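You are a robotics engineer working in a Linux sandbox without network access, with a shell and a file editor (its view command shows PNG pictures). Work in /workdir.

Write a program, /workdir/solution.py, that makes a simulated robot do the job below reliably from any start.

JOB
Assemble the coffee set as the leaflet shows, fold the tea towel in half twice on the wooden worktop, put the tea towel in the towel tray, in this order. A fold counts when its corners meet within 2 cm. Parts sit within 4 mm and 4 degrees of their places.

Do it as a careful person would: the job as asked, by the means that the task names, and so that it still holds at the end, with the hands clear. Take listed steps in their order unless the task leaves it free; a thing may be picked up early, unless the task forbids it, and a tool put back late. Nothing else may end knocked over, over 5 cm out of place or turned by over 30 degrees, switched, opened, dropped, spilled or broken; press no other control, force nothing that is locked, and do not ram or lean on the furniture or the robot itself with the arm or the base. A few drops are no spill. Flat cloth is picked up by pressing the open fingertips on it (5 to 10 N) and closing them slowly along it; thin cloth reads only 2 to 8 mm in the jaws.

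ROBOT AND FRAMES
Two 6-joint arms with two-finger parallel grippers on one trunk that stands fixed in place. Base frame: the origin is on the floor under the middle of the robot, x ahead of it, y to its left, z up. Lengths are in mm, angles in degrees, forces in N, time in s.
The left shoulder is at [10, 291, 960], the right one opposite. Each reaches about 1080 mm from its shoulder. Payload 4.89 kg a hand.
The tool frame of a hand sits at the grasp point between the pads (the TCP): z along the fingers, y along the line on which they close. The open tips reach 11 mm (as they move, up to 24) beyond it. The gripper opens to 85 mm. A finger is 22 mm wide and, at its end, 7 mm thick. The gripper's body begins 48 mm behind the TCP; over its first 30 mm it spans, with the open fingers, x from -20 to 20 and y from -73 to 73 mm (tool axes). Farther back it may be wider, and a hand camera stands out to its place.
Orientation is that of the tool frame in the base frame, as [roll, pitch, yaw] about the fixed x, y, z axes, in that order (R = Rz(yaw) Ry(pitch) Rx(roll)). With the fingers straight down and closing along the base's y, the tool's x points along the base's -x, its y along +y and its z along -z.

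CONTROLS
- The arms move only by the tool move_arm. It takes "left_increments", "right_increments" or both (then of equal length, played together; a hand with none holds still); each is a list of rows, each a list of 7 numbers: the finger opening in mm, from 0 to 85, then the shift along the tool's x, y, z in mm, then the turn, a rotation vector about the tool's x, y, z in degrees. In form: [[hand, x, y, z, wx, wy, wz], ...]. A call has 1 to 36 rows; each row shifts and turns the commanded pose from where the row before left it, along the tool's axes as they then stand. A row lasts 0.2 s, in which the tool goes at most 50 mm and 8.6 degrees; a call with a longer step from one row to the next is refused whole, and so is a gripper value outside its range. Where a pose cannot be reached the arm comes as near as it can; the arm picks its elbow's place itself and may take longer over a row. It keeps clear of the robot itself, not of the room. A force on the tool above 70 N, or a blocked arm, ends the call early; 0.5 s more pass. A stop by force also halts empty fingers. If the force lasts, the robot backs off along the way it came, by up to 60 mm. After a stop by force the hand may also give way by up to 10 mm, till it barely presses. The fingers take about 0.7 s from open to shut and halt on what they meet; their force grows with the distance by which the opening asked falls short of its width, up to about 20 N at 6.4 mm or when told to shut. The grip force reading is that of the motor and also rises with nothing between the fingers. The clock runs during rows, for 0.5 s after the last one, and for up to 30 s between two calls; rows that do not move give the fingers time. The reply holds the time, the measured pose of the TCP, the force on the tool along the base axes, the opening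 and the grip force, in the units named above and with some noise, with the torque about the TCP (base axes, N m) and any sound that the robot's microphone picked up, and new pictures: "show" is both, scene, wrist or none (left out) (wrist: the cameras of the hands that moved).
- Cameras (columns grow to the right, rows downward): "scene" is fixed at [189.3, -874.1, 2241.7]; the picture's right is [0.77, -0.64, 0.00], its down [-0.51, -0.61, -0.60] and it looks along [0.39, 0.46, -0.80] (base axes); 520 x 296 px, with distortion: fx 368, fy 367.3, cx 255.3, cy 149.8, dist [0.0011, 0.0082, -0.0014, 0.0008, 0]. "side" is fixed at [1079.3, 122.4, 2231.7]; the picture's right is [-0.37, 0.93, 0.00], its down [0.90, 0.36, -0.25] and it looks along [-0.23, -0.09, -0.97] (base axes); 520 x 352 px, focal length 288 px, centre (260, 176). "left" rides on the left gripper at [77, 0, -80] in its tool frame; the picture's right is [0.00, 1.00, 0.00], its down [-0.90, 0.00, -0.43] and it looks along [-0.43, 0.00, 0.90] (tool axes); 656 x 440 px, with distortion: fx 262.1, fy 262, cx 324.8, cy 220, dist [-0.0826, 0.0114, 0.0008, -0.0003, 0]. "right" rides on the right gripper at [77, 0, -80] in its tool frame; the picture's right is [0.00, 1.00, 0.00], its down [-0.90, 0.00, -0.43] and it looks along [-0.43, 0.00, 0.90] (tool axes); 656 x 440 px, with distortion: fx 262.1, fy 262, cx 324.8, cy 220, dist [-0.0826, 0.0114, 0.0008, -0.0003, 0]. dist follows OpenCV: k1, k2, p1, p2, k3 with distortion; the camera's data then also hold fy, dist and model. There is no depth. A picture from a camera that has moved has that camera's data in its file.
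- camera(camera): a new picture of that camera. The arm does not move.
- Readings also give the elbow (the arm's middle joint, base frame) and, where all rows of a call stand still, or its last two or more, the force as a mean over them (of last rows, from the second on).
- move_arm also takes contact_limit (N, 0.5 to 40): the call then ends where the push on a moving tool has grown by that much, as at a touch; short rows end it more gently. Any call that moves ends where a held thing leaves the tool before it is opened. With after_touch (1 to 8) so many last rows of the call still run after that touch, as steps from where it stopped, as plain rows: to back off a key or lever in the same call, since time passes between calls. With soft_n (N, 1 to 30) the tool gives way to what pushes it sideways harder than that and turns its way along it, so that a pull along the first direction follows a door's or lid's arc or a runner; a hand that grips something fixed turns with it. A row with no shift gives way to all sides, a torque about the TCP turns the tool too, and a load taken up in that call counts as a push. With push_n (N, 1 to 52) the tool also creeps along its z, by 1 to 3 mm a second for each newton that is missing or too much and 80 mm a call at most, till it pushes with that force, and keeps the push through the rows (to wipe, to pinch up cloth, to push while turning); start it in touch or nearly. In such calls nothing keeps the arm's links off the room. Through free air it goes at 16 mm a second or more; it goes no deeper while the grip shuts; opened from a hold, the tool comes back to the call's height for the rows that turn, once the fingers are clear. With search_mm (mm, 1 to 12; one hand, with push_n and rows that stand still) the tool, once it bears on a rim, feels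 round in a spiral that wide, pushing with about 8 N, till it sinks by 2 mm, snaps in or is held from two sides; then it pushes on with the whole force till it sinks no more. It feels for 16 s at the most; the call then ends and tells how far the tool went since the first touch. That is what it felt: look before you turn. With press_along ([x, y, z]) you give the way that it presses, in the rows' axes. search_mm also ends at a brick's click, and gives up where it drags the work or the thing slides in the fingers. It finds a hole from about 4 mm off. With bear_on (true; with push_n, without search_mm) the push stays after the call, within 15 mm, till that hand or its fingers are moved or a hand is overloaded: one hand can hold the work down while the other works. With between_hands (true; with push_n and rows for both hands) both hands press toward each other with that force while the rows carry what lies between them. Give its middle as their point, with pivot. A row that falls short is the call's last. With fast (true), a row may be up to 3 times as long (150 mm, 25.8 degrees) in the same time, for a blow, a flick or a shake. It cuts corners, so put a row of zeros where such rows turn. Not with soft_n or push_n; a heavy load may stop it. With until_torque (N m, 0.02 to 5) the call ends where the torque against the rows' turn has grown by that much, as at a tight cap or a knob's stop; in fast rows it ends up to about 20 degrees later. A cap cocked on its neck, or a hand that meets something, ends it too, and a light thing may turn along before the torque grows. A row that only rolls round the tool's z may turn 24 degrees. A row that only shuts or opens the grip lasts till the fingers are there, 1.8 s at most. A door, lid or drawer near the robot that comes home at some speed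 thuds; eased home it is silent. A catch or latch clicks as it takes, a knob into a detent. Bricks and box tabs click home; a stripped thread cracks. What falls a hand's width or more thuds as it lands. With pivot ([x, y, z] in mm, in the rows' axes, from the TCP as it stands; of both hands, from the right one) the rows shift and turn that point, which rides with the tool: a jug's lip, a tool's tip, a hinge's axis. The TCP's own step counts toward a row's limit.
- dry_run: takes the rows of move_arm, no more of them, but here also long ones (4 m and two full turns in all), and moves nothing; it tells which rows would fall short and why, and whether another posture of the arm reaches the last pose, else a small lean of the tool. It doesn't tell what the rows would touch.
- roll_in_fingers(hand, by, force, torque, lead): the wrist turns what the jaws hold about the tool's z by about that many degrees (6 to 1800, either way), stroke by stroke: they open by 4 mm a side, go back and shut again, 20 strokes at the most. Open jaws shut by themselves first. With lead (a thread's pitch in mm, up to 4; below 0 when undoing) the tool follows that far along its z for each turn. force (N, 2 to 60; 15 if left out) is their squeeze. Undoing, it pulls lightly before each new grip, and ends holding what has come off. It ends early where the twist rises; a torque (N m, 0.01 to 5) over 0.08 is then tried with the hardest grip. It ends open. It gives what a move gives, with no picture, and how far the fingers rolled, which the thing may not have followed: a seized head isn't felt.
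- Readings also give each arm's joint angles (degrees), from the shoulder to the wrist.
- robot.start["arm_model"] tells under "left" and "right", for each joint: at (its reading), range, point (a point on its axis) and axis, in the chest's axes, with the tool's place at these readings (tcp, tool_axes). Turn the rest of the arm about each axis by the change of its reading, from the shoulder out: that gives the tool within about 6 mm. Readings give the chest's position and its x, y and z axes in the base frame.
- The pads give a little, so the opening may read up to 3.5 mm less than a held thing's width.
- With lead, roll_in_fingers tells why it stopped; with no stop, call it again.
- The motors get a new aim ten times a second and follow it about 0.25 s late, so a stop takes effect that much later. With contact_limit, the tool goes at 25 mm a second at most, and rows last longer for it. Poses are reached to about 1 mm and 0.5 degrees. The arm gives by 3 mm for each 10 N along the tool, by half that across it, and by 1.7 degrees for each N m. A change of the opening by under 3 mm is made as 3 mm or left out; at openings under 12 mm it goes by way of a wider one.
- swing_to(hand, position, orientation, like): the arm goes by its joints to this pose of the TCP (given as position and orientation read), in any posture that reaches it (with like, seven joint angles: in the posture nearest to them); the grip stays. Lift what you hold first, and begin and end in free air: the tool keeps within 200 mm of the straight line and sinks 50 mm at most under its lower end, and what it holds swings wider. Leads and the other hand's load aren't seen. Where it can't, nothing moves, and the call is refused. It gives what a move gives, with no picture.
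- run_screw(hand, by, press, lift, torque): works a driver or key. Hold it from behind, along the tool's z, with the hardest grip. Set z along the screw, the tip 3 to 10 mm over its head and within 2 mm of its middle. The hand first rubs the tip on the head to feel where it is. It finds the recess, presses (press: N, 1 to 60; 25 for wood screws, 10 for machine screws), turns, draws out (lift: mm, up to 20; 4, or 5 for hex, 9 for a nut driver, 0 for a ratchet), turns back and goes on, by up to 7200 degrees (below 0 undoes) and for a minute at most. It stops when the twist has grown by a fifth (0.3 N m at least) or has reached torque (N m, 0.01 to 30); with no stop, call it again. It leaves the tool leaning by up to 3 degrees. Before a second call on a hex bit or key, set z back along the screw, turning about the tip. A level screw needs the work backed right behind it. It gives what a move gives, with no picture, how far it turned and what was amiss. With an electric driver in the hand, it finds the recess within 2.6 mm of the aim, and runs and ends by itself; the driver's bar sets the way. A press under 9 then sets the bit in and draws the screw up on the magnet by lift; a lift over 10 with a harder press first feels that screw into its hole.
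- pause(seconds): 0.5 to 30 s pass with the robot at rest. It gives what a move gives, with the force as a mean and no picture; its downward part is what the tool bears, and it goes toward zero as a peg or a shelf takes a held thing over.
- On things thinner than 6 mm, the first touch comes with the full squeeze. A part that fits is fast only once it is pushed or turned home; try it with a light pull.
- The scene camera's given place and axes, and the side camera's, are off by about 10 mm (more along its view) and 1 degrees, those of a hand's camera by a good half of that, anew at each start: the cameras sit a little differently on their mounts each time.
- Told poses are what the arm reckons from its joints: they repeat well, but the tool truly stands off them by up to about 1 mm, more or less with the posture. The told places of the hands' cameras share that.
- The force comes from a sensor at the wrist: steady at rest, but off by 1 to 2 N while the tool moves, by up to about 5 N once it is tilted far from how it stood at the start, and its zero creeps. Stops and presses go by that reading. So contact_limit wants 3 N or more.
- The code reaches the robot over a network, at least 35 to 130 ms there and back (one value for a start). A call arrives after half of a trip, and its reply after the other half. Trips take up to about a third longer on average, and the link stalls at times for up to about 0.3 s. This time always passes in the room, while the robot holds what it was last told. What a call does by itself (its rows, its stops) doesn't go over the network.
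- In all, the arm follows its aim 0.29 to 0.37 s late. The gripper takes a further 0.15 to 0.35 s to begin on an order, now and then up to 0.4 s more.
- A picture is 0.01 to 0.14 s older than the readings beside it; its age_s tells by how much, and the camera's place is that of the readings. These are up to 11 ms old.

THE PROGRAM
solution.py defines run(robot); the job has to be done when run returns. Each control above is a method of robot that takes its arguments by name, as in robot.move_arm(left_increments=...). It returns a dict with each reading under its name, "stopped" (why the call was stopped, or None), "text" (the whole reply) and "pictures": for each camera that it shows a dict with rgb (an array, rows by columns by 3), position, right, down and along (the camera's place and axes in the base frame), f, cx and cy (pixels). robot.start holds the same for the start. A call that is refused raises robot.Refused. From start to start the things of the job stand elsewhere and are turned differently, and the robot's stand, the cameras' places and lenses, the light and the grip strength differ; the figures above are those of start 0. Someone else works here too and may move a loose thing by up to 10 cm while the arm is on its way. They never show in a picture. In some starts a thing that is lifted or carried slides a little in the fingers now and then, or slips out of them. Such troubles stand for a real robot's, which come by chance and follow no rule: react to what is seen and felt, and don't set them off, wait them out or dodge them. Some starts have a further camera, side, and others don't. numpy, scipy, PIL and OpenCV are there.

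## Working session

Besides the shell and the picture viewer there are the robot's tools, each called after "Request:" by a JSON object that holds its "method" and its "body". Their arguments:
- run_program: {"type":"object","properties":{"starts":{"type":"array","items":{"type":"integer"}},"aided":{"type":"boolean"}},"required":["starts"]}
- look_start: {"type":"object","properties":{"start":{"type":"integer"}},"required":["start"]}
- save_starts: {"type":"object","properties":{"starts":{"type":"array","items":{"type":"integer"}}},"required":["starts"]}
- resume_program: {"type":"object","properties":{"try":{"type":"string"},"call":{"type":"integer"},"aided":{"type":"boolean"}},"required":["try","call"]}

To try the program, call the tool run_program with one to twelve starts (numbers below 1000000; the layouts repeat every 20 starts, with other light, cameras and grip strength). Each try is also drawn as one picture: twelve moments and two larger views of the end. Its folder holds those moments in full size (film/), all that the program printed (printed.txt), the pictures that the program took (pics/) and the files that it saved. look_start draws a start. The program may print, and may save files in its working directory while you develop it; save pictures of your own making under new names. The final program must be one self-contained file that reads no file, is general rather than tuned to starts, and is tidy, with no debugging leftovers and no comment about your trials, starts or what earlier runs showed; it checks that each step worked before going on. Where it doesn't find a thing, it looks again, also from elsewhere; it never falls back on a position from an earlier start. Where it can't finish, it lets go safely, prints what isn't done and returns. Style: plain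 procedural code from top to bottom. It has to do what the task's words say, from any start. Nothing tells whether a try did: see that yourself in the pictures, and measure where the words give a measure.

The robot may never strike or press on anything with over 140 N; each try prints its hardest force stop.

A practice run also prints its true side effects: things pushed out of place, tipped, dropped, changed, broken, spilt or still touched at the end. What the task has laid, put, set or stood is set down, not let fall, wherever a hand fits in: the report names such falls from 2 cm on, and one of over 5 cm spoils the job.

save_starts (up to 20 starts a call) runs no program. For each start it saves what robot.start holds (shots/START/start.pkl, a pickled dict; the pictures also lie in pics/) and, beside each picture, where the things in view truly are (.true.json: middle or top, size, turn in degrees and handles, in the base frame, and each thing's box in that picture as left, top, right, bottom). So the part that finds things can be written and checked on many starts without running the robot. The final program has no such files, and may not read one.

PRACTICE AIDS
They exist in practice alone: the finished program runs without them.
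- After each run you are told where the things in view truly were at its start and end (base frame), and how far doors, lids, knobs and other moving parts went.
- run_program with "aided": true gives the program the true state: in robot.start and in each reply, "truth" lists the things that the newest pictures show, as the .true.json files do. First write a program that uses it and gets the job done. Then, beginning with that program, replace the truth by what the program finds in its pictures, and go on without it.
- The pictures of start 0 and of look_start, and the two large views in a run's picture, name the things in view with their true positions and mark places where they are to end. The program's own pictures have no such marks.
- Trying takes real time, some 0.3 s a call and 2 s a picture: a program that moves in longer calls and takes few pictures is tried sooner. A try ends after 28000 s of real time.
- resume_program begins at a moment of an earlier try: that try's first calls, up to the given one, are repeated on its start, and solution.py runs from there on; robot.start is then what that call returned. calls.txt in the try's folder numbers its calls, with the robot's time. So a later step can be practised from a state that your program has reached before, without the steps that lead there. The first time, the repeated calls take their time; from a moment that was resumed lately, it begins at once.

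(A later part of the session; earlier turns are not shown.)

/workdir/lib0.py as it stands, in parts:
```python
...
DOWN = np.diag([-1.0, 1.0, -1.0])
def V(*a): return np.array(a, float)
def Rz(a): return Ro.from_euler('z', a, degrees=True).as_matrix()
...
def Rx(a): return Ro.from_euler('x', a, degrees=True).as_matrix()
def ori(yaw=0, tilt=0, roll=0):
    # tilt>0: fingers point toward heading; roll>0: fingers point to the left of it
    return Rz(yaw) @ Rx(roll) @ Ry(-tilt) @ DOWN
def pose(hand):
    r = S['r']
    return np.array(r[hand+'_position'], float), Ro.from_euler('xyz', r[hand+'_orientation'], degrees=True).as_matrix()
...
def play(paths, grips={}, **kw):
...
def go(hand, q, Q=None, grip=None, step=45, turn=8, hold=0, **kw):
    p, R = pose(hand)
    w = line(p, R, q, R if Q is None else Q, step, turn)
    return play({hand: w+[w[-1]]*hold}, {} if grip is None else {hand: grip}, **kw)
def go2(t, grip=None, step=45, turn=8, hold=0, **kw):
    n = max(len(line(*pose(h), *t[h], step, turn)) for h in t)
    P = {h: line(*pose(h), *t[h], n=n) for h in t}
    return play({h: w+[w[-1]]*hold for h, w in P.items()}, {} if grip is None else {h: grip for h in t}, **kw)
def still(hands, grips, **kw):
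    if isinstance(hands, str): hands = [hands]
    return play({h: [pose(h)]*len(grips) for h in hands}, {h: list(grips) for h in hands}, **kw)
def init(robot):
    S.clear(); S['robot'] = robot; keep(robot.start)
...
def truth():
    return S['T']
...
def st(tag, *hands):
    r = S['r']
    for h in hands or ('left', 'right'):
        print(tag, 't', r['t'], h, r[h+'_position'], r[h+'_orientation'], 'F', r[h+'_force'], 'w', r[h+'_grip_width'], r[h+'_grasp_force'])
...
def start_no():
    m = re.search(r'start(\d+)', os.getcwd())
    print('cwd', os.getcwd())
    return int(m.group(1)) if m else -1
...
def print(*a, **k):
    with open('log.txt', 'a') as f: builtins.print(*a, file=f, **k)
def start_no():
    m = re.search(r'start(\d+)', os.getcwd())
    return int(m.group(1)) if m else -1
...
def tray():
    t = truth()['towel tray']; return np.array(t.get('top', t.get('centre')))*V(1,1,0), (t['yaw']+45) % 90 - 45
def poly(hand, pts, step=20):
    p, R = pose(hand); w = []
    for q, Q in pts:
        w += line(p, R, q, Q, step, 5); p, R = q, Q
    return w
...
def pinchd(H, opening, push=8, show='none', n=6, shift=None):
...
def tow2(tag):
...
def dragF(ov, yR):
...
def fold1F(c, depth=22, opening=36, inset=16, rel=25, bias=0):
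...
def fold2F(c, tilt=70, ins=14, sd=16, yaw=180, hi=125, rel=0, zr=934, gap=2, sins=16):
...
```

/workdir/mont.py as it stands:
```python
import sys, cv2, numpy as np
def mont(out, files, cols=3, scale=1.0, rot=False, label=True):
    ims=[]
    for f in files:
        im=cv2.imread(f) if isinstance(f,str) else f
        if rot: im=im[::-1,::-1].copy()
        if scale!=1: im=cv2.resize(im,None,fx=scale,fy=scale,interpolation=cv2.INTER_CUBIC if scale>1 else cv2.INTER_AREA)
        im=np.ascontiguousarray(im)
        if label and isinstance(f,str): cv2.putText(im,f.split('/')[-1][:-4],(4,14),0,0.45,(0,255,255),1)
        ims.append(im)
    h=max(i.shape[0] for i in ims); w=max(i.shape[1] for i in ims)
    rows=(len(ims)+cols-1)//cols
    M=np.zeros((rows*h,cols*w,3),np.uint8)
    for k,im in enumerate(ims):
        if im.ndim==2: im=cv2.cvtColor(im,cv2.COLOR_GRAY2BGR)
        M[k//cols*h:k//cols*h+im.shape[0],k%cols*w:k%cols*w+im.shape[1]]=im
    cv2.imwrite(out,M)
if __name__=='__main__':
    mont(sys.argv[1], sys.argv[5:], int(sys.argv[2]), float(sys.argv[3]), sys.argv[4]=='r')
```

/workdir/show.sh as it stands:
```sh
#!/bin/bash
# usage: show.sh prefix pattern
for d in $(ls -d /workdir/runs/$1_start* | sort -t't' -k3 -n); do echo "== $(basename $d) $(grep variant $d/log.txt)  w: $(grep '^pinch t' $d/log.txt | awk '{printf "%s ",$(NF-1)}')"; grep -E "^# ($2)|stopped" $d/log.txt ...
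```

View /workdir/runs/014_start106/film.png

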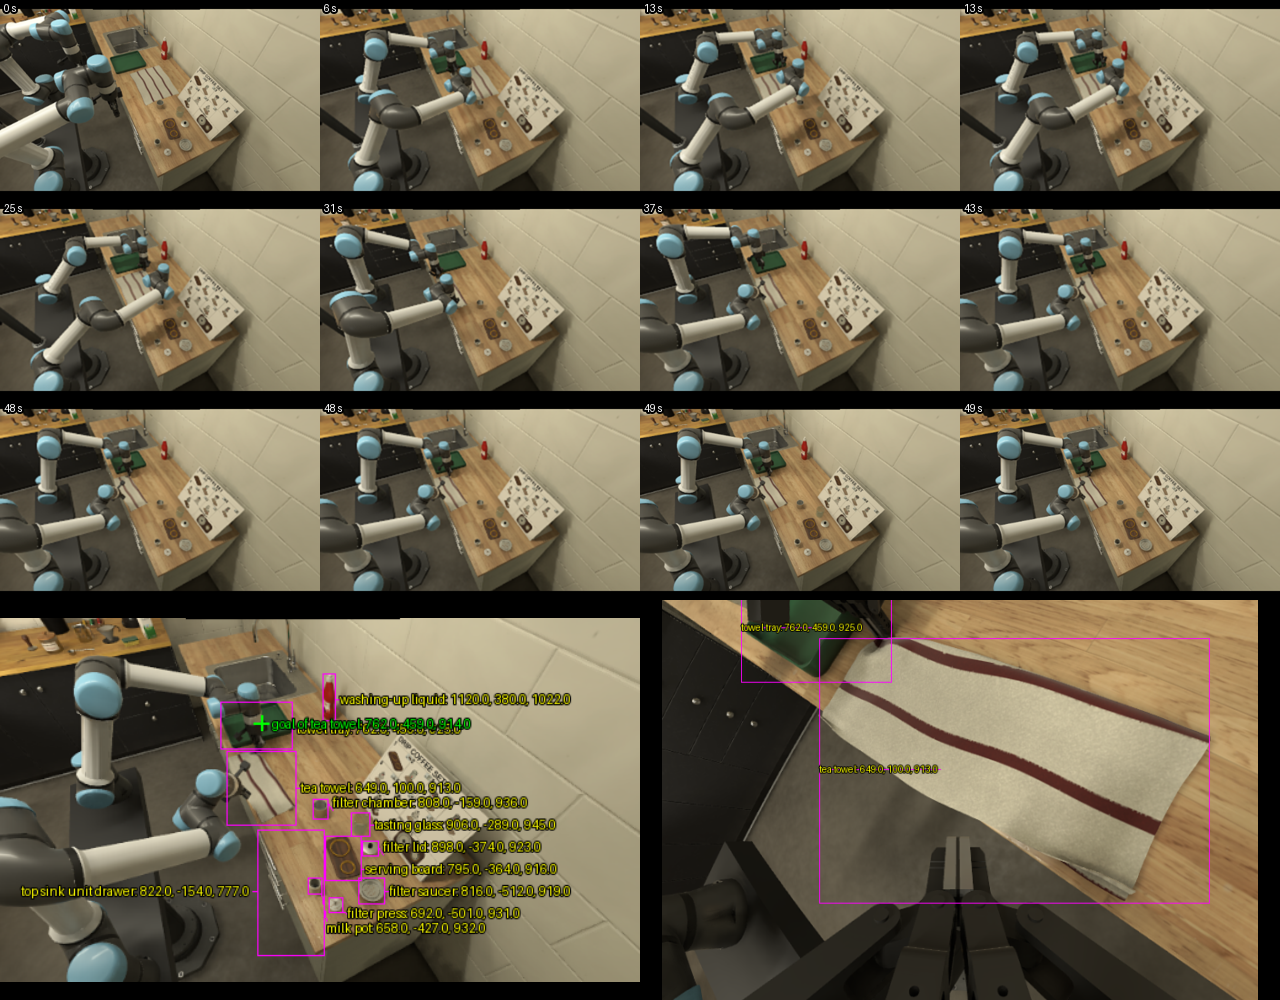

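```bash
cd /workdir && cat >> lib0.py <<'EOF'
def att(tx=0, ty=0, spin=0):
    return Ro.from_rotvec([ty, -tx, 0], degrees=True).as_matrix() @ Rz(spin) @ DOWN
def unatt(R):
    z = R[:,2]; h = np.hypot(z[0], z[1]); t = np.degrees(np.arctan2(h, -z[2]))
    tx, ty = (t*z[0]/h, t*z[1]/h) if h > 1e-9 else (0, 0)
    M = Ro.from_rotvec([ty, -tx, 0], degrees=True).as_matrix().T @ R @ DOWN
    return V(tx, ty, np.degrees(np.arctan2(M[1,0], M[0,0])))
def line(p, R, q, Q, step=45, turn=8, n=None):
    q = np.array(q, float); a, b = unatt(R), unatt(Q)
    n = n or max(1, int(np.ceil(max(np.linalg.norm(q-p)/step, (np.linalg.norm((b-a)[:2])+abs((b-a)[2]))/turn))))
    return [(p+(q-p)*k/n, att(*(a+(b-a)*k/n))) for k in range(1, n+1)]
EOF
python3 - <<'EOF'
import sys; sys.path.insert(0,'/workdir')
from lib0 import *
import builtins
builtins.print(unatt(ori(0,70)@Rz(-90)), unatt(ori(30)), unatt(Rx(20)@ori(-90)), np.abs(att(70,0,90)-ori(0,70)@Rz(-90)).max())
EOF
cat > body.py <<'EOF'
def run(robot):
    init(robot)
    v = (start_no()//20) % 6
    ov, tilt, sd, yaw = [(18,70,16,180), (24,70,16,180), (18,80,22,180), (18,60,12,180), (24,80,16,0), (30,70,22,90)][v]
    print('# variant', v, ov, tilt, sd, yaw)
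    c = dragF(ov+15, -110)
    c = fold1F(c, bias=-5)
    c = fold2F(c, tilt=tilt, sd=sd, yaw=yaw)
EOF
cat lib0.py body.py > solution.py
```

```text
[70.  0. 90.] [ 0.  0. 30.] [  0.  20. -90.] 0.0
```

Request:
{"method": "run_program", "body": {"starts": [6,26,46,66,86,106], "aided": true}}

```text
start 6: the program crashed; ended at 60 s after 22 calls; force stops 1, the hardest at 70 N; side effects: tea towel is still touched; picture: runs/015_start6/film.png
truly, at the start (base frame, mm): serving board middle [795.0, -364.0, 916.0], turned -99.0 degrees; tasting glass middle [906.0, -289.0, 945.0], turned -164.0 degrees; filter saucer middle [816.0, -512.0, 919.0], turned 9.0 degrees; filter chamber middle [808.0, -159.0, 936.0], turned 131.0 degrees; filter press middle [692.0, -501.0, 931.0], turned 27.0 degrees; filter lid middle [898.0, -374.0, 923.0], turned -174.0 degrees; milk pot middle [658.0, -427.0, 932.0], turned -5.0 degrees; tea towel middle [870.0, 101.0, 911.0], its own corners [[712.0, -104.0, 911.0], [1013.0, -107.0, 911.0], [1022.0, 296.0, 911.0], [721.0, 298.0, 911.0]], 100% lying open; wooden worktop top [890.0, -9.0, 910.0], turned -90.0 degrees; towel tray top [762.0, 459.0, 914.0], turned -91.0 degrees
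truly, at the end (base frame, mm): serving board middle [795.0, -364.0, 916.0], turned -99.0 degrees; tasting glass middle [906.0, -289.0, 945.0], turned -164.0 degrees; filter saucer middle [816.0, -512.0, 919.0], turned 9.0 degrees; filter chamber middle [808.0, -159.0, 936.0], turned 131.0 degrees; filter press middle [692.0, -501.0, 931.0], turned 27.0 degrees; filter lid middle [898.0, -374.0, 923.0], turned -174.0 degrees; milk pot middle [658.0, -427.0, 932.0], turned -5.0 degrees; tea towel middle [641.0, 99.0, 913.0], its own corners [[579.0, -111.0, 911.0], [586.0, -105.0, 921.0], [572.0, 290.0, 926.0], [568.0, 288.0, 921.0]], 51% lying open; wooden worktop top [890.0, -9.0, 910.0], turned -90.0 degrees; towel tray top [762.0, 459.0, 914.0], turned -91.0 degrees; towel tray middle [762.0, 459.0, 925.0], turned -91.0 degrees; washing-up liquid middle [1120.0, 380.0, 1022.0], turned -90.0 degrees
truly, parts that move: top sink unit drawer slides from 0 (shut) to 475 (open) mm: 0 at the start, 0 to 0 on the way, 0 at the end; second sink unit drawer slides from 0 (shut) to 475 (open) mm: 0 at the start, 0 to 0 on the way, 0 at the end
Traceback (most recent call last):
  File "solution.py", line 434, in run
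    c = fold2F(c, tilt=tilt, sd=sd, yaw=yaw)
  File "solution.py", line 411, in fold2F
    play({h: [arc(h, s) for s in np.linspace(0.53, 1, 17)] for h in H}, show='wrist'); st('down'); c = tow2('down2')
    ~~~~^^^^^^^^^^^^^^^^^^^^^^^^^^^^^^^^^^^^^^^^^^^^^^^^^^^^^^^^^^^^^^^^^^^^^^^^^^^^^
  File "solution.py", line 52, in play
    r = keep(S['robot'].move_arm(**args, **k))
             ~~~~~~~~~~~~~~~~~~~^^^^^^^^^^^^^
Refused: row 1 steps farther than a row can; nothing moved

start 26: the program crashed; ended at 52 s after 22 calls; force stops 1, the hardest at 74 N; side effects: tea towel is still touched; picture: runs/015_start26/film.png
truly, at the start (base frame, mm): serving board middle [795.0, -364.0, 916.0], turned -99.0 degrees; tasting glass middle [906.0, -289.0, 945.0], turned -164.0 degrees; filter saucer middle [816.0, -512.0, 919.0], turned 9.0 degrees; filter chamber middle [808.0, -159.0, 936.0], turned 131.0 degrees; filter press middle [692.0, -501.0, 931.0], turned 27.0 degrees; filter lid middle [898.0, -374.0, 923.0], turned -174.0 degrees; milk pot middle [658.0, -427.0, 932.0], turned -5.0 degrees; tea towel middle [870.0, 101.0, 911.0], its own corners [[712.0, -104.0, 911.0], [1013.0, -107.0, 911.0], [1022.0, 296.0, 911.0], [721.0, 298.0, 911.0]], 100% lying open; wooden worktop top [890.0, -9.0, 910.0], turned -90.0 degrees; towel tray top [762.0, 459.0, 914.0], turned -91.0 degrees
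truly, at the end (base frame, mm): serving board middle [795.0, -364.0, 916.0], turned -99.0 degrees; tasting glass middle [906.0, -289.0, 945.0], turned -164.0 degrees; filter saucer middle [816.0, -512.0, 919.0], turned 9.0 degrees; filter chamber middle [808.0, -159.0, 936.0], turned 131.0 degrees; filter press middle [692.0, -501.0, 931.0], turned 27.0 degrees; filter lid middle [898.0, -374.0, 923.0], turned -174.0 degrees; milk pot middle [658.0, -427.0, 932.0], turned -5.0 degrees; tea towel middle [637.0, 98.0, 913.0], its own corners [[572.0, -110.0, 911.0], [579.0, -106.0, 922.0], [558.0, 290.0, 926.0], [568.0, 290.0, 922.0]], 52% lying open; wooden worktop top [890.0, -9.0, 910.0], turned -90.0 degrees; towel tray top [762.0, 459.0, 914.0], turned -91.0 degrees; towel tray middle [762.0, 459.0, 925.0], turned -91.0 degrees; washing-up liquid middle [1120.0, 380.0, 1022.0], turned -90.0 degrees
truly, parts that move: top sink unit drawer slides from 0 (shut) to 475 (open) mm: 0 at the start, 0 to 0 on the way, 0 at the end; second sink unit drawer slides from 0 (shut) to 475 (open) mm: 0 at the start, 0 to 0 on the way, 0 at the end
Traceback (most recent call last):
  File "solution.py", line 434, in run
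    c = fold2F(c, tilt=tilt, sd=sd, yaw=yaw)
  File "solution.py", line 411, in fold2F
    play({h: [arc(h, s) for s in np.linspace(0.53, 1, 17)] for h in H}, show='wrist'); st('down'); c = tow2('down2')
    ~~~~^^^^^^^^^^^^^^^^^^^^^^^^^^^^^^^^^^^^^^^^^^^^^^^^^^^^^^^^^^^^^^^^^^^^^^^^^^^^^
  File "solution.py", line 52, in play
    r = keep(S['robot'].move_arm(**args, **k))
             ~~~~~~~~~~~~~~~~~~~^^^^^^^^^^^^^
Refused: row 1 steps farther than a row can; nothing moved

start 46: the program crashed; ended at 50 s after 22 calls; force stops 1, the hardest at 70 N; side effects: tea towel is still touched; picture: runs/015_start46/film.png
truly, at the start (base frame, mm): serving board middle [795.0, -364.0, 916.0], turned -99.0 degrees; tasting glass middle [906.0, -289.0, 945.0], turned -164.0 degrees; filter saucer middle [816.0, -512.0, 919.0], turned 9.0 degrees; filter chamber middle [808.0, -159.0, 936.0], turned 131.0 degrees; filter press middle [692.0, -501.0, 931.0], turned 27.0 degrees; filter lid middle [898.0, -374.0, 923.0], turned -174.0 degrees; milk pot middle [658.0, -427.0, 932.0], turned -5.0 degrees; tea towel middle [870.0, 101.0, 911.0], its own corners [[712.0, -104.0, 911.0], [1013.0, -107.0, 911.0], [1022.0, 296.0, 911.0], [721.0, 298.0, 911.0]], 100% lying open; wooden worktop top [890.0, -9.0, 910.0], turned -90.0 degrees; towel tray top [762.0, 459.0, 914.0], turned -91.0 degrees
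truly, at the end (base frame, mm): serving board middle [795.0, -364.0, 916.0], turned -99.0 degrees; tasting glass middle [906.0, -289.0, 945.0], turned -164.0 degrees; filter saucer middle [816.0, -512.0, 919.0], turned 9.0 degrees; filter chamber middle [808.0, -159.0, 936.0], turned 131.0 degrees; filter press middle [692.0, -501.0, 931.0], turned 27.0 degrees; filter lid middle [898.0, -374.0, 923.0], turned -174.0 degrees; milk pot middle [658.0, -427.0, 932.0], turned -5.0 degrees; tea towel middle [642.0, 100.0, 913.0], its own corners [[579.0, -110.0, 911.0], [582.0, -103.0, 924.0], [562.0, 293.0, 919.0], [572.0, 291.0, 916.0]], 52% lying open; wooden worktop top [890.0, -9.0, 910.0], turned -90.0 degrees; towel tray top [762.0, 459.0, 914.0], turned -91.0 degrees; towel tray middle [762.0, 459.0, 925.0], turned -91.0 degrees; washing-up liquid middle [1120.0, 380.0, 1022.0], turned -90.0 degrees
truly, parts that move: top sink unit drawer slides from 0 (shut) to 475 (open) mm: 0 at the start, 0 to 0 on the way, 0 at the end; second sink unit drawer slides from 0 (shut) to 475 (open) mm: 0 at the start, 0 to 0 on the way, 0 at the end
Traceback (most recent call last):
  File "solution.py", line 434, in run
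    c = fold2F(c, tilt=tilt, sd=sd, yaw=yaw)
  File "solution.py", line 411, in fold2F
    play({h: [arc(h, s) for s in np.linspace(0.53, 1, 17)] for h in H}, show='wrist'); st('down'); c = tow2('down2')
    ~~~~^^^^^^^^^^^^^^^^^^^^^^^^^^^^^^^^^^^^^^^^^^^^^^^^^^^^^^^^^^^^^^^^^^^^^^^^^^^^^
  File "solution.py", line 52, in play
    r = keep(S['robot'].move_arm(**args, **k))
             ~~~~~~~~~~~~~~~~~~~^^^^^^^^^^^^^
Refused: row 1 steps farther than a row can; nothing moved

start 66: the program ran to its end; ended at 77 s after 27 calls; force stops 0; side effects: none; picture: runs/015_start66/film.png
truly, at the start (base frame, mm): serving board middle [795.0, -364.0, 916.0], turned -99.0 degrees; tasting glass middle [906.0, -289.0, 945.0], turned -164.0 degrees; filter saucer middle [816.0, -512.0, 919.0], turned 9.0 degrees; filter chamber middle [808.0, -159.0, 936.0], turned 131.0 degrees; filter press middle [692.0, -501.0, 931.0], turned 27.0 degrees; filter lid middle [898.0, -374.0, 923.0], turned -174.0 degrees; milk pot middle [658.0, -427.0, 932.0], turned -5.0 degrees; tea towel middle [870.0, 101.0, 911.0], its own corners [[712.0, -104.0, 911.0], [1013.0, -107.0, 911.0], [1022.0, 296.0, 911.0], [721.0, 298.0, 911.0]], 100% lying open; wooden worktop top [890.0, -9.0, 910.0], turned -90.0 degrees; towel tray top [762.0, 459.0, 914.0], turned -91.0 degrees
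truly, at the end (base frame, mm): serving board middle [795.0, -364.0, 916.0], turned -99.0 degrees; tasting glass middle [906.0, -289.0, 945.0], turned -164.0 degrees; filter saucer middle [816.0, -512.0, 919.0], turned 9.0 degrees; filter chamber middle [808.0, -159.0, 936.0], turned 131.0 degrees; filter press middle [692.0, -501.0, 931.0], turned 27.0 degrees; filter lid middle [898.0, -374.0, 923.0], turned -174.0 degrees; milk pot middle [658.0, -427.0, 932.0], turned -5.0 degrees; tea towel middle [637.0, -6.0, 916.0], its own corners [[582.0, -113.0, 911.0], [586.0, -107.0, 922.0], [568.0, -110.0, 916.0], [576.0, -108.0, 926.0]], 27% lying open; wooden worktop top [890.0, -9.0, 910.0], turned -90.0 degrees; towel tray top [762.0, 459.0, 914.0], turned -91.0 degrees; top sink unit drawer middle [822.0, -154.0, 777.0], slid to 0.0 (shut 0.0, open 475.0)
truly, parts that move: top sink unit drawer slides from 0 (shut) to 475 (open) mm: 0 at the start, 0 to 0 on the way, 0 at the end; second sink unit drawer slides from 0 (shut) to 475 (open) mm: 0 at the start, 0 to 0 on the way, 0 at the end

start 86: the program ran to its end; ended at 74 s after 27 calls; force stops 0; side effects: none; picture: runs/015_start86/film.png
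truly, at the start (base frame, mm): serving board middle [795.0, -364.0, 916.0], turned -99.0 degrees; tasting glass middle [906.0, -289.0, 945.0], turned -164.0 degrees; filter saucer middle [816.0, -512.0, 919.0], turned 9.0 degrees; filter chamber middle [808.0, -159.0, 936.0], turned 131.0 degrees; filter press middle [692.0, -501.0, 931.0], turned 27.0 degrees; filter lid middle [898.0, -374.0, 923.0], turned -174.0 degrees; milk pot middle [658.0, -427.0, 932.0], turned -5.0 degrees; tea towel middle [870.0, 101.0, 911.0], its own corners [[712.0, -104.0, 911.0], [1013.0, -107.0, 911.0], [1022.0, 296.0, 911.0], [721.0, 298.0, 911.0]], 100% lying open; wooden worktop top [890.0, -9.0, 910.0], turned -90.0 degrees; towel tray top [762.0, 459.0, 914.0], turned -91.0 degrees
truly, at the end (base frame, mm): serving board middle [795.0, -364.0, 916.0], turned -99.0 degrees; tasting glass middle [906.0, -289.0, 945.0], turned -164.0 degrees; filter saucer middle [816.0, -512.0, 919.0], turned 9.0 degrees; filter chamber middle [808.0, -159.0, 936.0], turned 131.0 degrees; filter press middle [692.0, -501.0, 931.0], turned 27.0 degrees; filter lid middle [898.0, -374.0, 923.0], turned -174.0 degrees; milk pot middle [658.0, -427.0, 932.0], turned -5.0 degrees; tea towel middle [641.0, -9.0, 914.0], its own corners [[569.0, -106.0, 908.0], [572.0, -99.0, 920.0], [570.0, -110.0, 919.0], [574.0, -106.0, 925.0]], 27% lying open; wooden worktop top [890.0, -9.0, 910.0], turned -90.0 degrees; towel tray top [762.0, 459.0, 914.0], turned -91.0 degrees; top sink unit drawer middle [822.0, -154.0, 777.0], slid to 0.0 (shut 0.0, open 475.0)
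truly, parts that move: top sink unit drawer slides from 0 (shut) to 475 (open) mm: 0 at the start, 0 to 0 on the way, 0 at the end; second sink unit drawer slides from 0 (shut) to 475 (open) mm: 0 at the start, 0 to 0 on the way, 0 at the end; third sink unit drawer slides from 0 (shut) to 475 (open) mm: 0 at the start, 0 to 0 on the way, 0 at the end

start 106: the program crashed; ended at 58 s after 23 calls; force stops 0; side effects: tea towel is still touched; picture: runs/015_start106/film.png
truly, at the start (base frame, mm): serving board middle [795.0, -364.0, 916.0], turned -99.0 degrees; tasting glass middle [906.0, -289.0, 945.0], turned -164.0 degrees; filter saucer middle [816.0, -512.0, 919.0], turned 9.0 degrees; filter chamber middle [808.0, -159.0, 936.0], turned 131.0 degrees; filter press middle [692.0, -501.0, 931.0], turned 27.0 degrees; filter lid middle [898.0, -374.0, 923.0], turned -174.0 degrees; milk pot middle [658.0, -427.0, 932.0], turned -5.0 degrees; tea towel middle [870.0, 101.0, 911.0], its own corners [[712.0, -104.0, 911.0], [1013.0, -107.0, 911.0], [1022.0, 296.0, 911.0], [721.0, 298.0, 911.0]], 100% lying open; wooden worktop top [890.0, -9.0, 910.0], turned -90.0 degrees; towel tray top [762.0, 459.0, 914.0], turned -91.0 degrees
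truly, at the end (base frame, mm): serving board middle [795.0, -364.0, 916.0], turned -99.0 degrees; tasting glass middle [906.0, -289.0, 945.0], turned -164.0 degrees; filter saucer middle [816.0, -512.0, 919.0], turned 9.0 degrees; filter chamber middle [808.0, -159.0, 936.0], turned 131.0 degrees; filter press middle [692.0, -501.0, 931.0], turned 27.0 degrees; filter lid middle [898.0, -374.0, 923.0], turned -174.0 degrees; milk pot middle [658.0, -427.0, 932.0], turned -5.0 degrees; tea towel middle [634.0, 103.0, 916.0], its own corners [[569.0, -106.0, 910.0], [574.0, -100.0, 922.0], [576.0, 282.0, 971.0], [583.0, 279.0, 967.0]], 50% lying open; wooden worktop top [890.0, -9.0, 910.0], turned -90.0 degrees; towel tray top [762.0, 459.0, 914.0], turned -91.0 degrees; towel tray middle [762.0, 459.0, 925.0], turned -91.0 degrees; washing-up liquid middle [1120.0, 380.0, 1022.0], turned -90.0 degrees
truly, parts that move: top sink unit drawer slides from 0 (shut) to 475 (open) mm: 0 at the start, 0 to 0 on the way, 0 at the end; second sink unit drawer slides from 0 (shut) to 475 (open) mm: 0 at the start, 0 to 0 on the way, 0 at the end; third sink unit drawer slides from 0 (shut) to 475 (open) mm: 0 at the start, 0 to 0 on the way, 0 at the end
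Traceback (most recent call last):
  File "solution.py", line 434, in run
    c = fold2F(c, tilt=tilt, sd=sd, yaw=yaw)
  File "solution.py", line 411, in fold2F
    play({h: [arc(h, s) for s in np.linspace(0.53, 1, 17)] for h in H}, show='wrist'); st('down'); c = tow2('down2')
    ~~~~^^^^^^^^^^^^^^^^^^^^^^^^^^^^^^^^^^^^^^^^^^^^^^^^^^^^^^^^^^^^^^^^^^^^^^^^^^^^^
  File "solution.py", line 52, in play
    r = keep(S['robot'].move_arm(**args, **k))
             ~~~~~~~~~~~~~~~~~~~^^^^^^^^^^^^^
Refused: row 1 steps farther than a row can; nothing moved
```

```bash
cd /workdir; ./show.sh 015 'fold1|face|spine|mid|down2|fold2'
```

```text
== 015_start6 # variant 0 18 70 16 180  w: 2.5 2.9 7.6 0.0 
# fold1 c0(-15,-111,1) c1(+8,+6,12) c3(-19,291,1) c2-c3(+5,+2,14) top 16 max 10
stopped: stopped in row 5 (right hand): the force on the tool changed by as much as was asked; the commanded pose now lies on the row's line, as far along as the tool got
# face c0(-13,-112,1) c1(+8,+7,11) c3(-27,290,1) c2-c3(+7,+3,4) top 16 max 11
# spine c0(-13,-111,1) c1(+7,+6,11) c3(-27,290,1) c2-c3(+7,+3,4) top 16 max 9
stopped: stopped in row 4 (right hand): the force on the tool passed its limit at 70 N (the readings are from after the stop); the commanded pose is now the measured one
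# mid c0(-13,-111,1) c1(+7,+6,11) c3(-24,288,11) c2-c3(+4,+2,16) top 16 max 9
== 015_start26 # variant 1 24 70 16 180  w: 1.9 1.9 2.9 0.0 
# fold1 c0(-21,-111,0) c1(+7,+5,12) c3(-23,291,1) c2-c3(+0,+1,14) top 16 max 9
stopped: stopped in row 5 (right hand): the force on the tool changed by as much as was asked; the commanded pose now lies on the row's line, as far along as the tool got
# face c0(-20,-111,1) c1(+7,+4,12) c3(-25,291,4) c2-c3(-10,+1,9) top 16 max 10
# spine c0(-20,-111,1) c1(+7,+4,12) c3(-25,291,4) c2-c3(-10,+1,9) top 16 max 10
stopped: stopped in row 4 (right hand): the force on the tool passed its limit at 74 N (the readings are from after the stop); the commanded pose is now the measured one
# mid c0(-20,-110,1) c1(+7,+4,12) c3(-23,290,12) c2-c3(-10,+0,17) top 17 max 10
== 015_start46 # variant 2 18 80 22 180  w: 1.9 1.9 2.5 1.9 
# fold1 c0(-15,-112,1) c1(+2,+7,14) c3(-19,291,1) c2-c3(+2,+2,15) top 15 max 7
stopped: stopped in row 5 (right hand): the force on the tool changed by as much as was asked; the commanded pose now lies on the row's line, as far along as the tool got
# face c0(-15,-112,1) c1(+3,+7,14) c3(-20,291,2) c2-c3(-10,+3,4) top 15 max 10
# spine c0(-13,-110,1) c1(+3,+7,14) c3(-20,291,2) c2-c3(-10,+3,4) top 15 max 10
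stopped: stopped in row 4 (right hand): the force on the tool passed its limit at 70 N (the readings are from after the stop); the commanded pose is now the measured one
# mid c0(-13,-110,1) c1(+3,+7,14) c3(-20,291,6) c2-c3(-10,+3,9) top 17 max 10
== 015_start66 # variant 3 18 60 12 180  w: 1.9 2.4 4.0 0.0 
# fold1 c0(-15,-111,1) c1(+6,+6,14) c3(-19,291,1) c2-c3(+3,+2,14) top 16 max 8
# face c0(-13,-111,1) c1(+6,+6,14) c3(-24,292,4) c2-c3(-7,+2,11) top 16 max 8
# spine c0(-13,-110,1) c1(+6,+6,13) c3(-24,292,5) c2-c3(-7,+2,10) top 16 max 8
# mid c0(-10,-112,1) c1(+6,+5,13) c2(+11,+204,166) c3(+23,+204,162) top 166 max 205
# down2 c0(-10,-113,1) c1(+6,+6,13) c2(+4,+11,35) c3(+15,+6,29) top 35 max 16
# fold2 c0(-10,-113,1) c1(+4,+6,12) c2(-14,+3,6) c3(-6,+5,16) top 28 max 18
== 015_start86 # variant 4 24 80 16 0  w: 1.9 1.9 7.3 1.6 
# fold1 c0(-23,-111,0) c1(+4,+6,13) c3(-23,291,1) c2-c3(+4,+3,13) top 16 max 7
stopped: stopped in row 5 (right hand): the force on the tool changed by as much as was asked; the commanded pose now lies on the row's line, as far along as the tool got
# face c0(-23,-111,0) c1(+5,+6,13) c3(-23,291,1) c2-c3(+2,+3,8) top 16 max 8
# spine c0(-20,-106,1) c1(+6,+6,14) c3(-18,295,2) c2-c3(-3,+3,9) top 16 max 8
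# mid c0(-20,-106,1) c1(+5,+6,13) c2(+18,+197,163) c3(+23,+202,161) top 163 max 203
# down2 c0(-20,-106,0) c1(+5,+6,11) c2(+11,+3,25) c3(+18,+2,26) top 35 max 18
# fold2 c0(-23,-106,-2) c1(+3,+7,10) c2(+1,-4,9) c3(+5,+0,15) top 31 max 11
== 015_start106 # variant 5 30 70 22 90  w: 2.0 2.0 2.3 1.3 
# fold1 c0(-28,-111,-2) c1(+4,+6,12) c3(-29,291,0) c2-c3(+2,+3,12) top 16 max 7
stopped: stopped in row 5 (right hand): the force on the tool changed by as much as was asked; the commanded pose now lies on the row's line, as far along as the tool got
# face c0(-27,-111,-1) c1(+3,+6,11) c3(-31,291,6) c2-c3(-8,+2,9) top 16 max 8
# spine c0(-22,-106,0) c1(+4,+6,12) c3(-31,291,6) c2-c3(-8,+2,9) top 16 max 8
stopped: stopped in row 4 (left hand): the held thing left the tool; the commanded pose is now the measured one
# mid c0(-23,-106,0) c1(+5,+6,12) c3(-8,279,56) c2-c3(-7,+3,60) top 60 max 8
```

```bash
cd /workdir && for s in 26 86; do grep -v '^#' runs/015_start$s/log.txt | cut -c1-150 | tail -11; done; ls runs/015_start86/pics | grep png | tr '\n' ' '; python3 mont.py tmp/a.png 3 0.8 r $(ls runs/015_start86/pics/*right.png | tail -7 | head -6)  $(ls runs/015_start86/pics/*left.png | tail -5 | sed -n '1p;2p;4p')
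```

```text
pinch t 20.6 right [852.2, -87.7, 935.1] [179.8, -0.1, 89.5] F [-1.2, 1.4, 6.8] w 1.9 36.0
pre t 36.4 left [719.2, 278.7, 1041.4] [-179.8, 0.1, 90.3] F [-0.4, 0.1, 0.1] w 46.1 0.1
pre t 36.4 right [496.8, 127.0, 1012.6] [-110.2, -0.1, -89.8] F [-7.0, -1.1, 0.8] w 46.1 0.1
pre t 38.0 right [525.2, 276.2, 936.6] [-110.2, -0.1, -90.1] F [-7.7, -0.8, 1.1] w 46.1 0.0
stopped: stopped in row 5 (right hand): the force on the tool changed by as much as was asked; the commanded pose now lies on the row's line, as far a
in t 40.8 right [564.3, 277.8, 924.1] [-110.2, 0.0, -90.0] F [-9.0, -1.4, 1.2] w 46.1 0.3
pinch t 43.8 right [554.8, 278.1, 918.9] [-110.5, -0.2, -89.9] F [-33.2, -7.3, -8.9] w 2.9 35.8
pinch t 50.3 left [704.6, 277.7, 935.2] [180.0, 0.1, 90.3] F [0.9, 0.0, 8.1] w 0.0 27.8
stopped: stopped in row 4 (right hand): the force on the tool passed its limit at 74 N (the readings are from after the stop); the commanded pose is n
mid t 51.6 left [705.4, 275.3, 949.5] [179.9, 0.1, 98.9] F [0.7, 0.2, 0.1] w 0.0 27.2
mid t 51.6 right [557.0, 276.7, 925.9] [-111.9, 5.4, -91.4] F [-8.9, -0.8, 0.9] w 2.4 35.0
pre t 36.0 left [720.7, 278.3, 1041.7] [-180.0, 0.2, 90.1] F [-0.4, -0.6, -0.2] w 45.9 0.0
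pre t 36.0 right [496.2, 126.7, 1008.2] [-100.2, 0.2, -90.0] F [-2.4, 0.9, 1.6] w 45.9 0.0
pre t 37.5 right [521.7, 276.9, 925.3] [-99.9, -0.2, -90.2] F [-2.4, 0.9, 1.7] w 45.9 0.0
stopped: stopped in row 5 (right hand): the force on the tool changed by as much as was asked; the commanded pose now lies on the row's line, as far a
in t 40.0 right [558.7, 276.8, 919.6] [-100.0, -0.2, -90.0] F [-4.2, 0.9, 2.5] w 45.9 0.0
pinch t 48.2 right [553.1, 277.8, 917.3] [-100.7, -0.1, -89.9] F [-15.7, -0.5, 0.3] w 7.3 14.9
pinch t 55.4 left [706.6, 278.1, 934.9] [179.9, 0.2, 90.1] F [0.3, -0.3, 8.9] w 1.6 34.6
mid t 59.6 left [707.9, 95.7, 1063.3] [-180.0, 0.3, 90.1] F [0.2, 0.2, -0.1] w 1.1 34.9
mid t 59.6 right [572.0, 95.9, 1056.1] [-179.8, 80.9, -179.8] F [-2.4, 0.9, 1.5] w 2.4 34.8
down t 63.7 left [708.3, -83.5, 949.6] [179.9, -0.2, 90.1] F [0.2, -0.2, 0.2] w 1.1 34.4
down t 63.7 right [568.6, -83.3, 937.7] [100.0, 0.0, 90.0] F [-2.3, 1.1, 1.6] w 2.4 34.7
000_left.png 000_right.png 000_scene.png 000_side.png 006_left.png 006_right.png 011_left.png 011_right.png 016_left.png 016_right.png 019_right.png 020_right.png 021_right.png 024_left.png 026_left.png 028_left.png 028_right.png 028_scene.png 029_left.png 029_right.png 034_right.png 035_left.png 035_right.png 
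```

View /workdir/tmp/a.png

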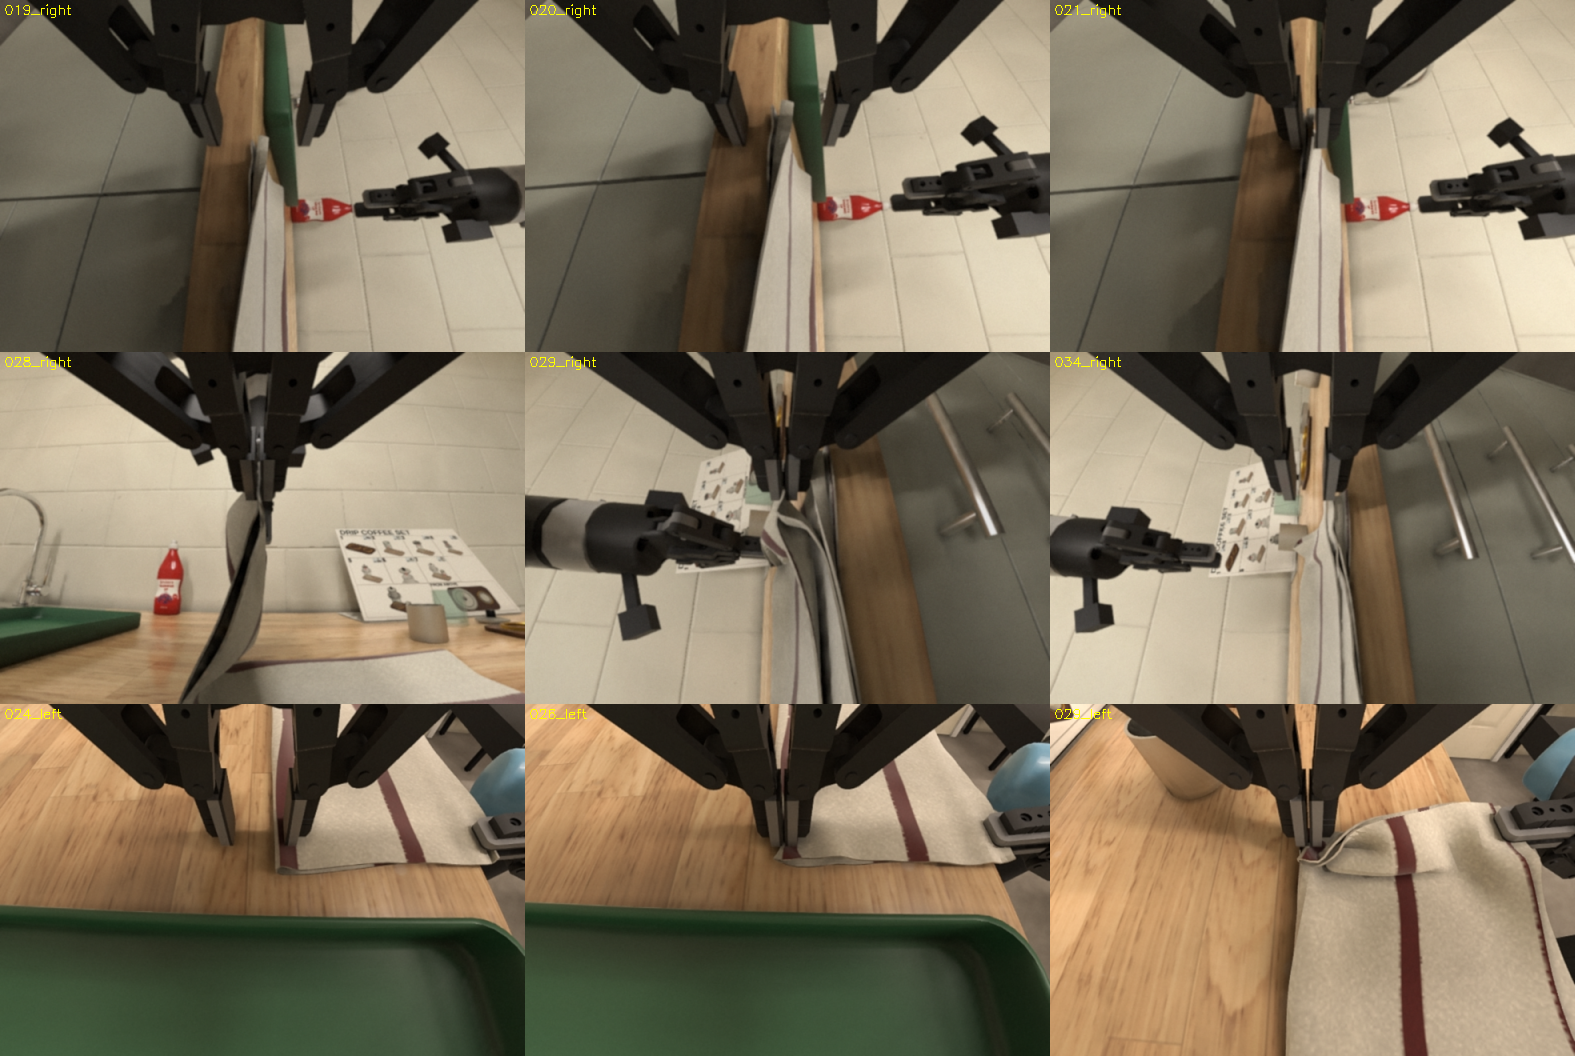

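```bash
cd /workdir && cat >> lib0.py <<'EOF'
def edge_x(): return truth()['wooden worktop']['top'][0]-315
def fold2F(c, tilt=70, ins=14, sd=16, yaw=180, hi=125, rel=0, zr=934, gap=4, sins=16, asym=1, zl=926):
    E = edge_x()
    H = ['left', 'right']
    QR = lambda s: att(tilt, 0, 90-180*s)
    QL = lambda s: att(0, 0, -90+yaw*s)
    yl = min(c[2][1], c[3][1])
    aR = V(E-gap, yl-ins, 913)
    z = QR(0)[:,2]
    so = sd+14
    sx = (c[2][0]+c[3][0])/2+143
    aL = V(sx-sd+so/2, yl-sins+3, 911)
    R = lambda p, s=0: (p-24*QR(s)[:,2], QR(s))
    go2({'left': (aL+V(0,0,130), QL(0)), 'right': R(aR+V(-70,-150,90))}, grip=46)
    go('right', *R(aR-z*45), show='wrist')
    go('right', *R(aR), step=10, contact_limit=6, show='wrist'); st('in', 'right')
    still(['right'], [34, 22, 12, 0, 0, 0], show='wrist'); st('pinch', 'right'); c = tow2('face')
    go('left', aL+V(0,0,50), grip=so); go('left', aL+V(0,0,28), step=12, show='wrist')
    pinchd(['left'], so, show='wrist', shift=V(-asym,0,0)); c = tow2('spine')
    a = {'left': pose('left')[0]*V(1,1,0)+V(0,0,911), 'right': pose('right')[0]+24*z}
    yr = (c[0][1]+c[1][1])/2; yl = (c[2][1]+c[3][1])/2
    dx = (c[0][0]+c[1][0]-c[2][0]-c[3][0])/2
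    b = {h: V(a[h][0]+dx, yr+(yl-a[h][1])+rel, zl if h == 'left' else zr) for h in H}
    def arc(h, s):
        t = np.pi*s
        m = (a[h]+b[h])/2; e = (b[h]-a[h])/2
        p = m - e*np.cos(t) + V(0,0,hi*np.sin(t))
        return R(p, s) if h == 'right' else (p+V(0,0,24), QL(s))
    play({h: [arc(h, s) for s in np.linspace(0.02, 1, 34)] for h in H}, show='wrist'); st('down'); c = tow2('down2')
    still(['right'], [18]); go('right', pose('right')[0]-z*40*V(1,1,0), step=8, show='wrist'); tow2('out')
    still(['left'], [26]); go('left', pose('left')[0]+V(0,0,110), step=20)
    go2({'right': (V(450,-250,1050), ori(0,30)), 'left': (V(E+80,yr+90,1070), ori())}, grip=50, show='wrist')
    return tow2('fold2')
def transferF(c, h=130, o3=44, d3=26, side=35, full=0):
    m = c.mean(0)
    p = V(m[0]+72, m[1]+190, 911)
    go('left', p+V(0,o3/2-d3,100), ori(), grip=o3)
    go('left', p+V(0,o3/2-d3,30), ori(), step=15, show='wrist')
    pinchd(['left'], o3, show='wrist'); tow2('pinch3')
    tr, yaw = tray()
    p, Q = pose('left')
    T = lambda x, y, z: tr + Rz(yaw) @ V(x, y, 0) + V(0, 0, 934+z)
    u = Rz(yaw).T @ (p-tr)
    x = np.clip(u[0], -side, side)
    Q1 = ori(yaw)
    if full: pts = [(p+V(0,0,30), Q), (p+V(0,-60,215), Q), (T(x,u[1]-60,215), Q1), (T(x,u[1]-20,h), Q1), (T(x,-40,h), Q1)]
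    else:
        hd = -np.degrees(np.arctan2(x-u[0], 200))
        pts = [(p+V(0,0,30), Q), (T(u[0]+0.3*(x-u[0]),u[1],h), ori(hd/2)), (T(x,u[1]+90,h), ori(hd/2)), (T(x,max(u[1]+140,-130),h), Q1), (T(x,-40,h), Q1)]
    play({'left': poly('left', pts, 15)}, show='wrist'); tow2('rim')
    play({'left': poly('left', [(T(x,50,(h+30)/2), Q1), (T(x,97,22), Q1)], 12)}, show='wrist'); tow2('laid')
    still(['left'], [24])
    go('left', pose('left')[0]+V(0,0,120), step=20)
    go('left', V(tr[0], tr[1], 1070), ori(), grip=85, show='wrist'); tow2('end')
EOF
cat > body.py <<'EOF'
def run(robot):
    init(robot)
    v = (start_no()//20) % 8
    ov, tilt, sd, yaw, asym, h, full = [(15,70,16,180,1,130,0), (20,70,22,180,0,130,0), (15,80,22,180,1,130,1), (12,60,16,180,0,160,0), (20,80,16,0,1,130,1), (25,70,22,90,1,100,0), (15,70,26,180,1,160,0), (18,75,12,180,0,130,0)][v]
    print('# variant', v, ov, tilt, sd, yaw, asym, h, full)
    try:
        c = dragF(ov+15, -110)
        c = fold1F(c, bias=-5, rel=23)
        c = fold2F(c, tilt=tilt, sd=sd, yaw=yaw, asym=asym)
        transferF(c, h, full=full)
    except Exception as e: print('# end', repr(e))
EOF
cat lib0.py body.py > solution.py
```

```text
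(no output)
```

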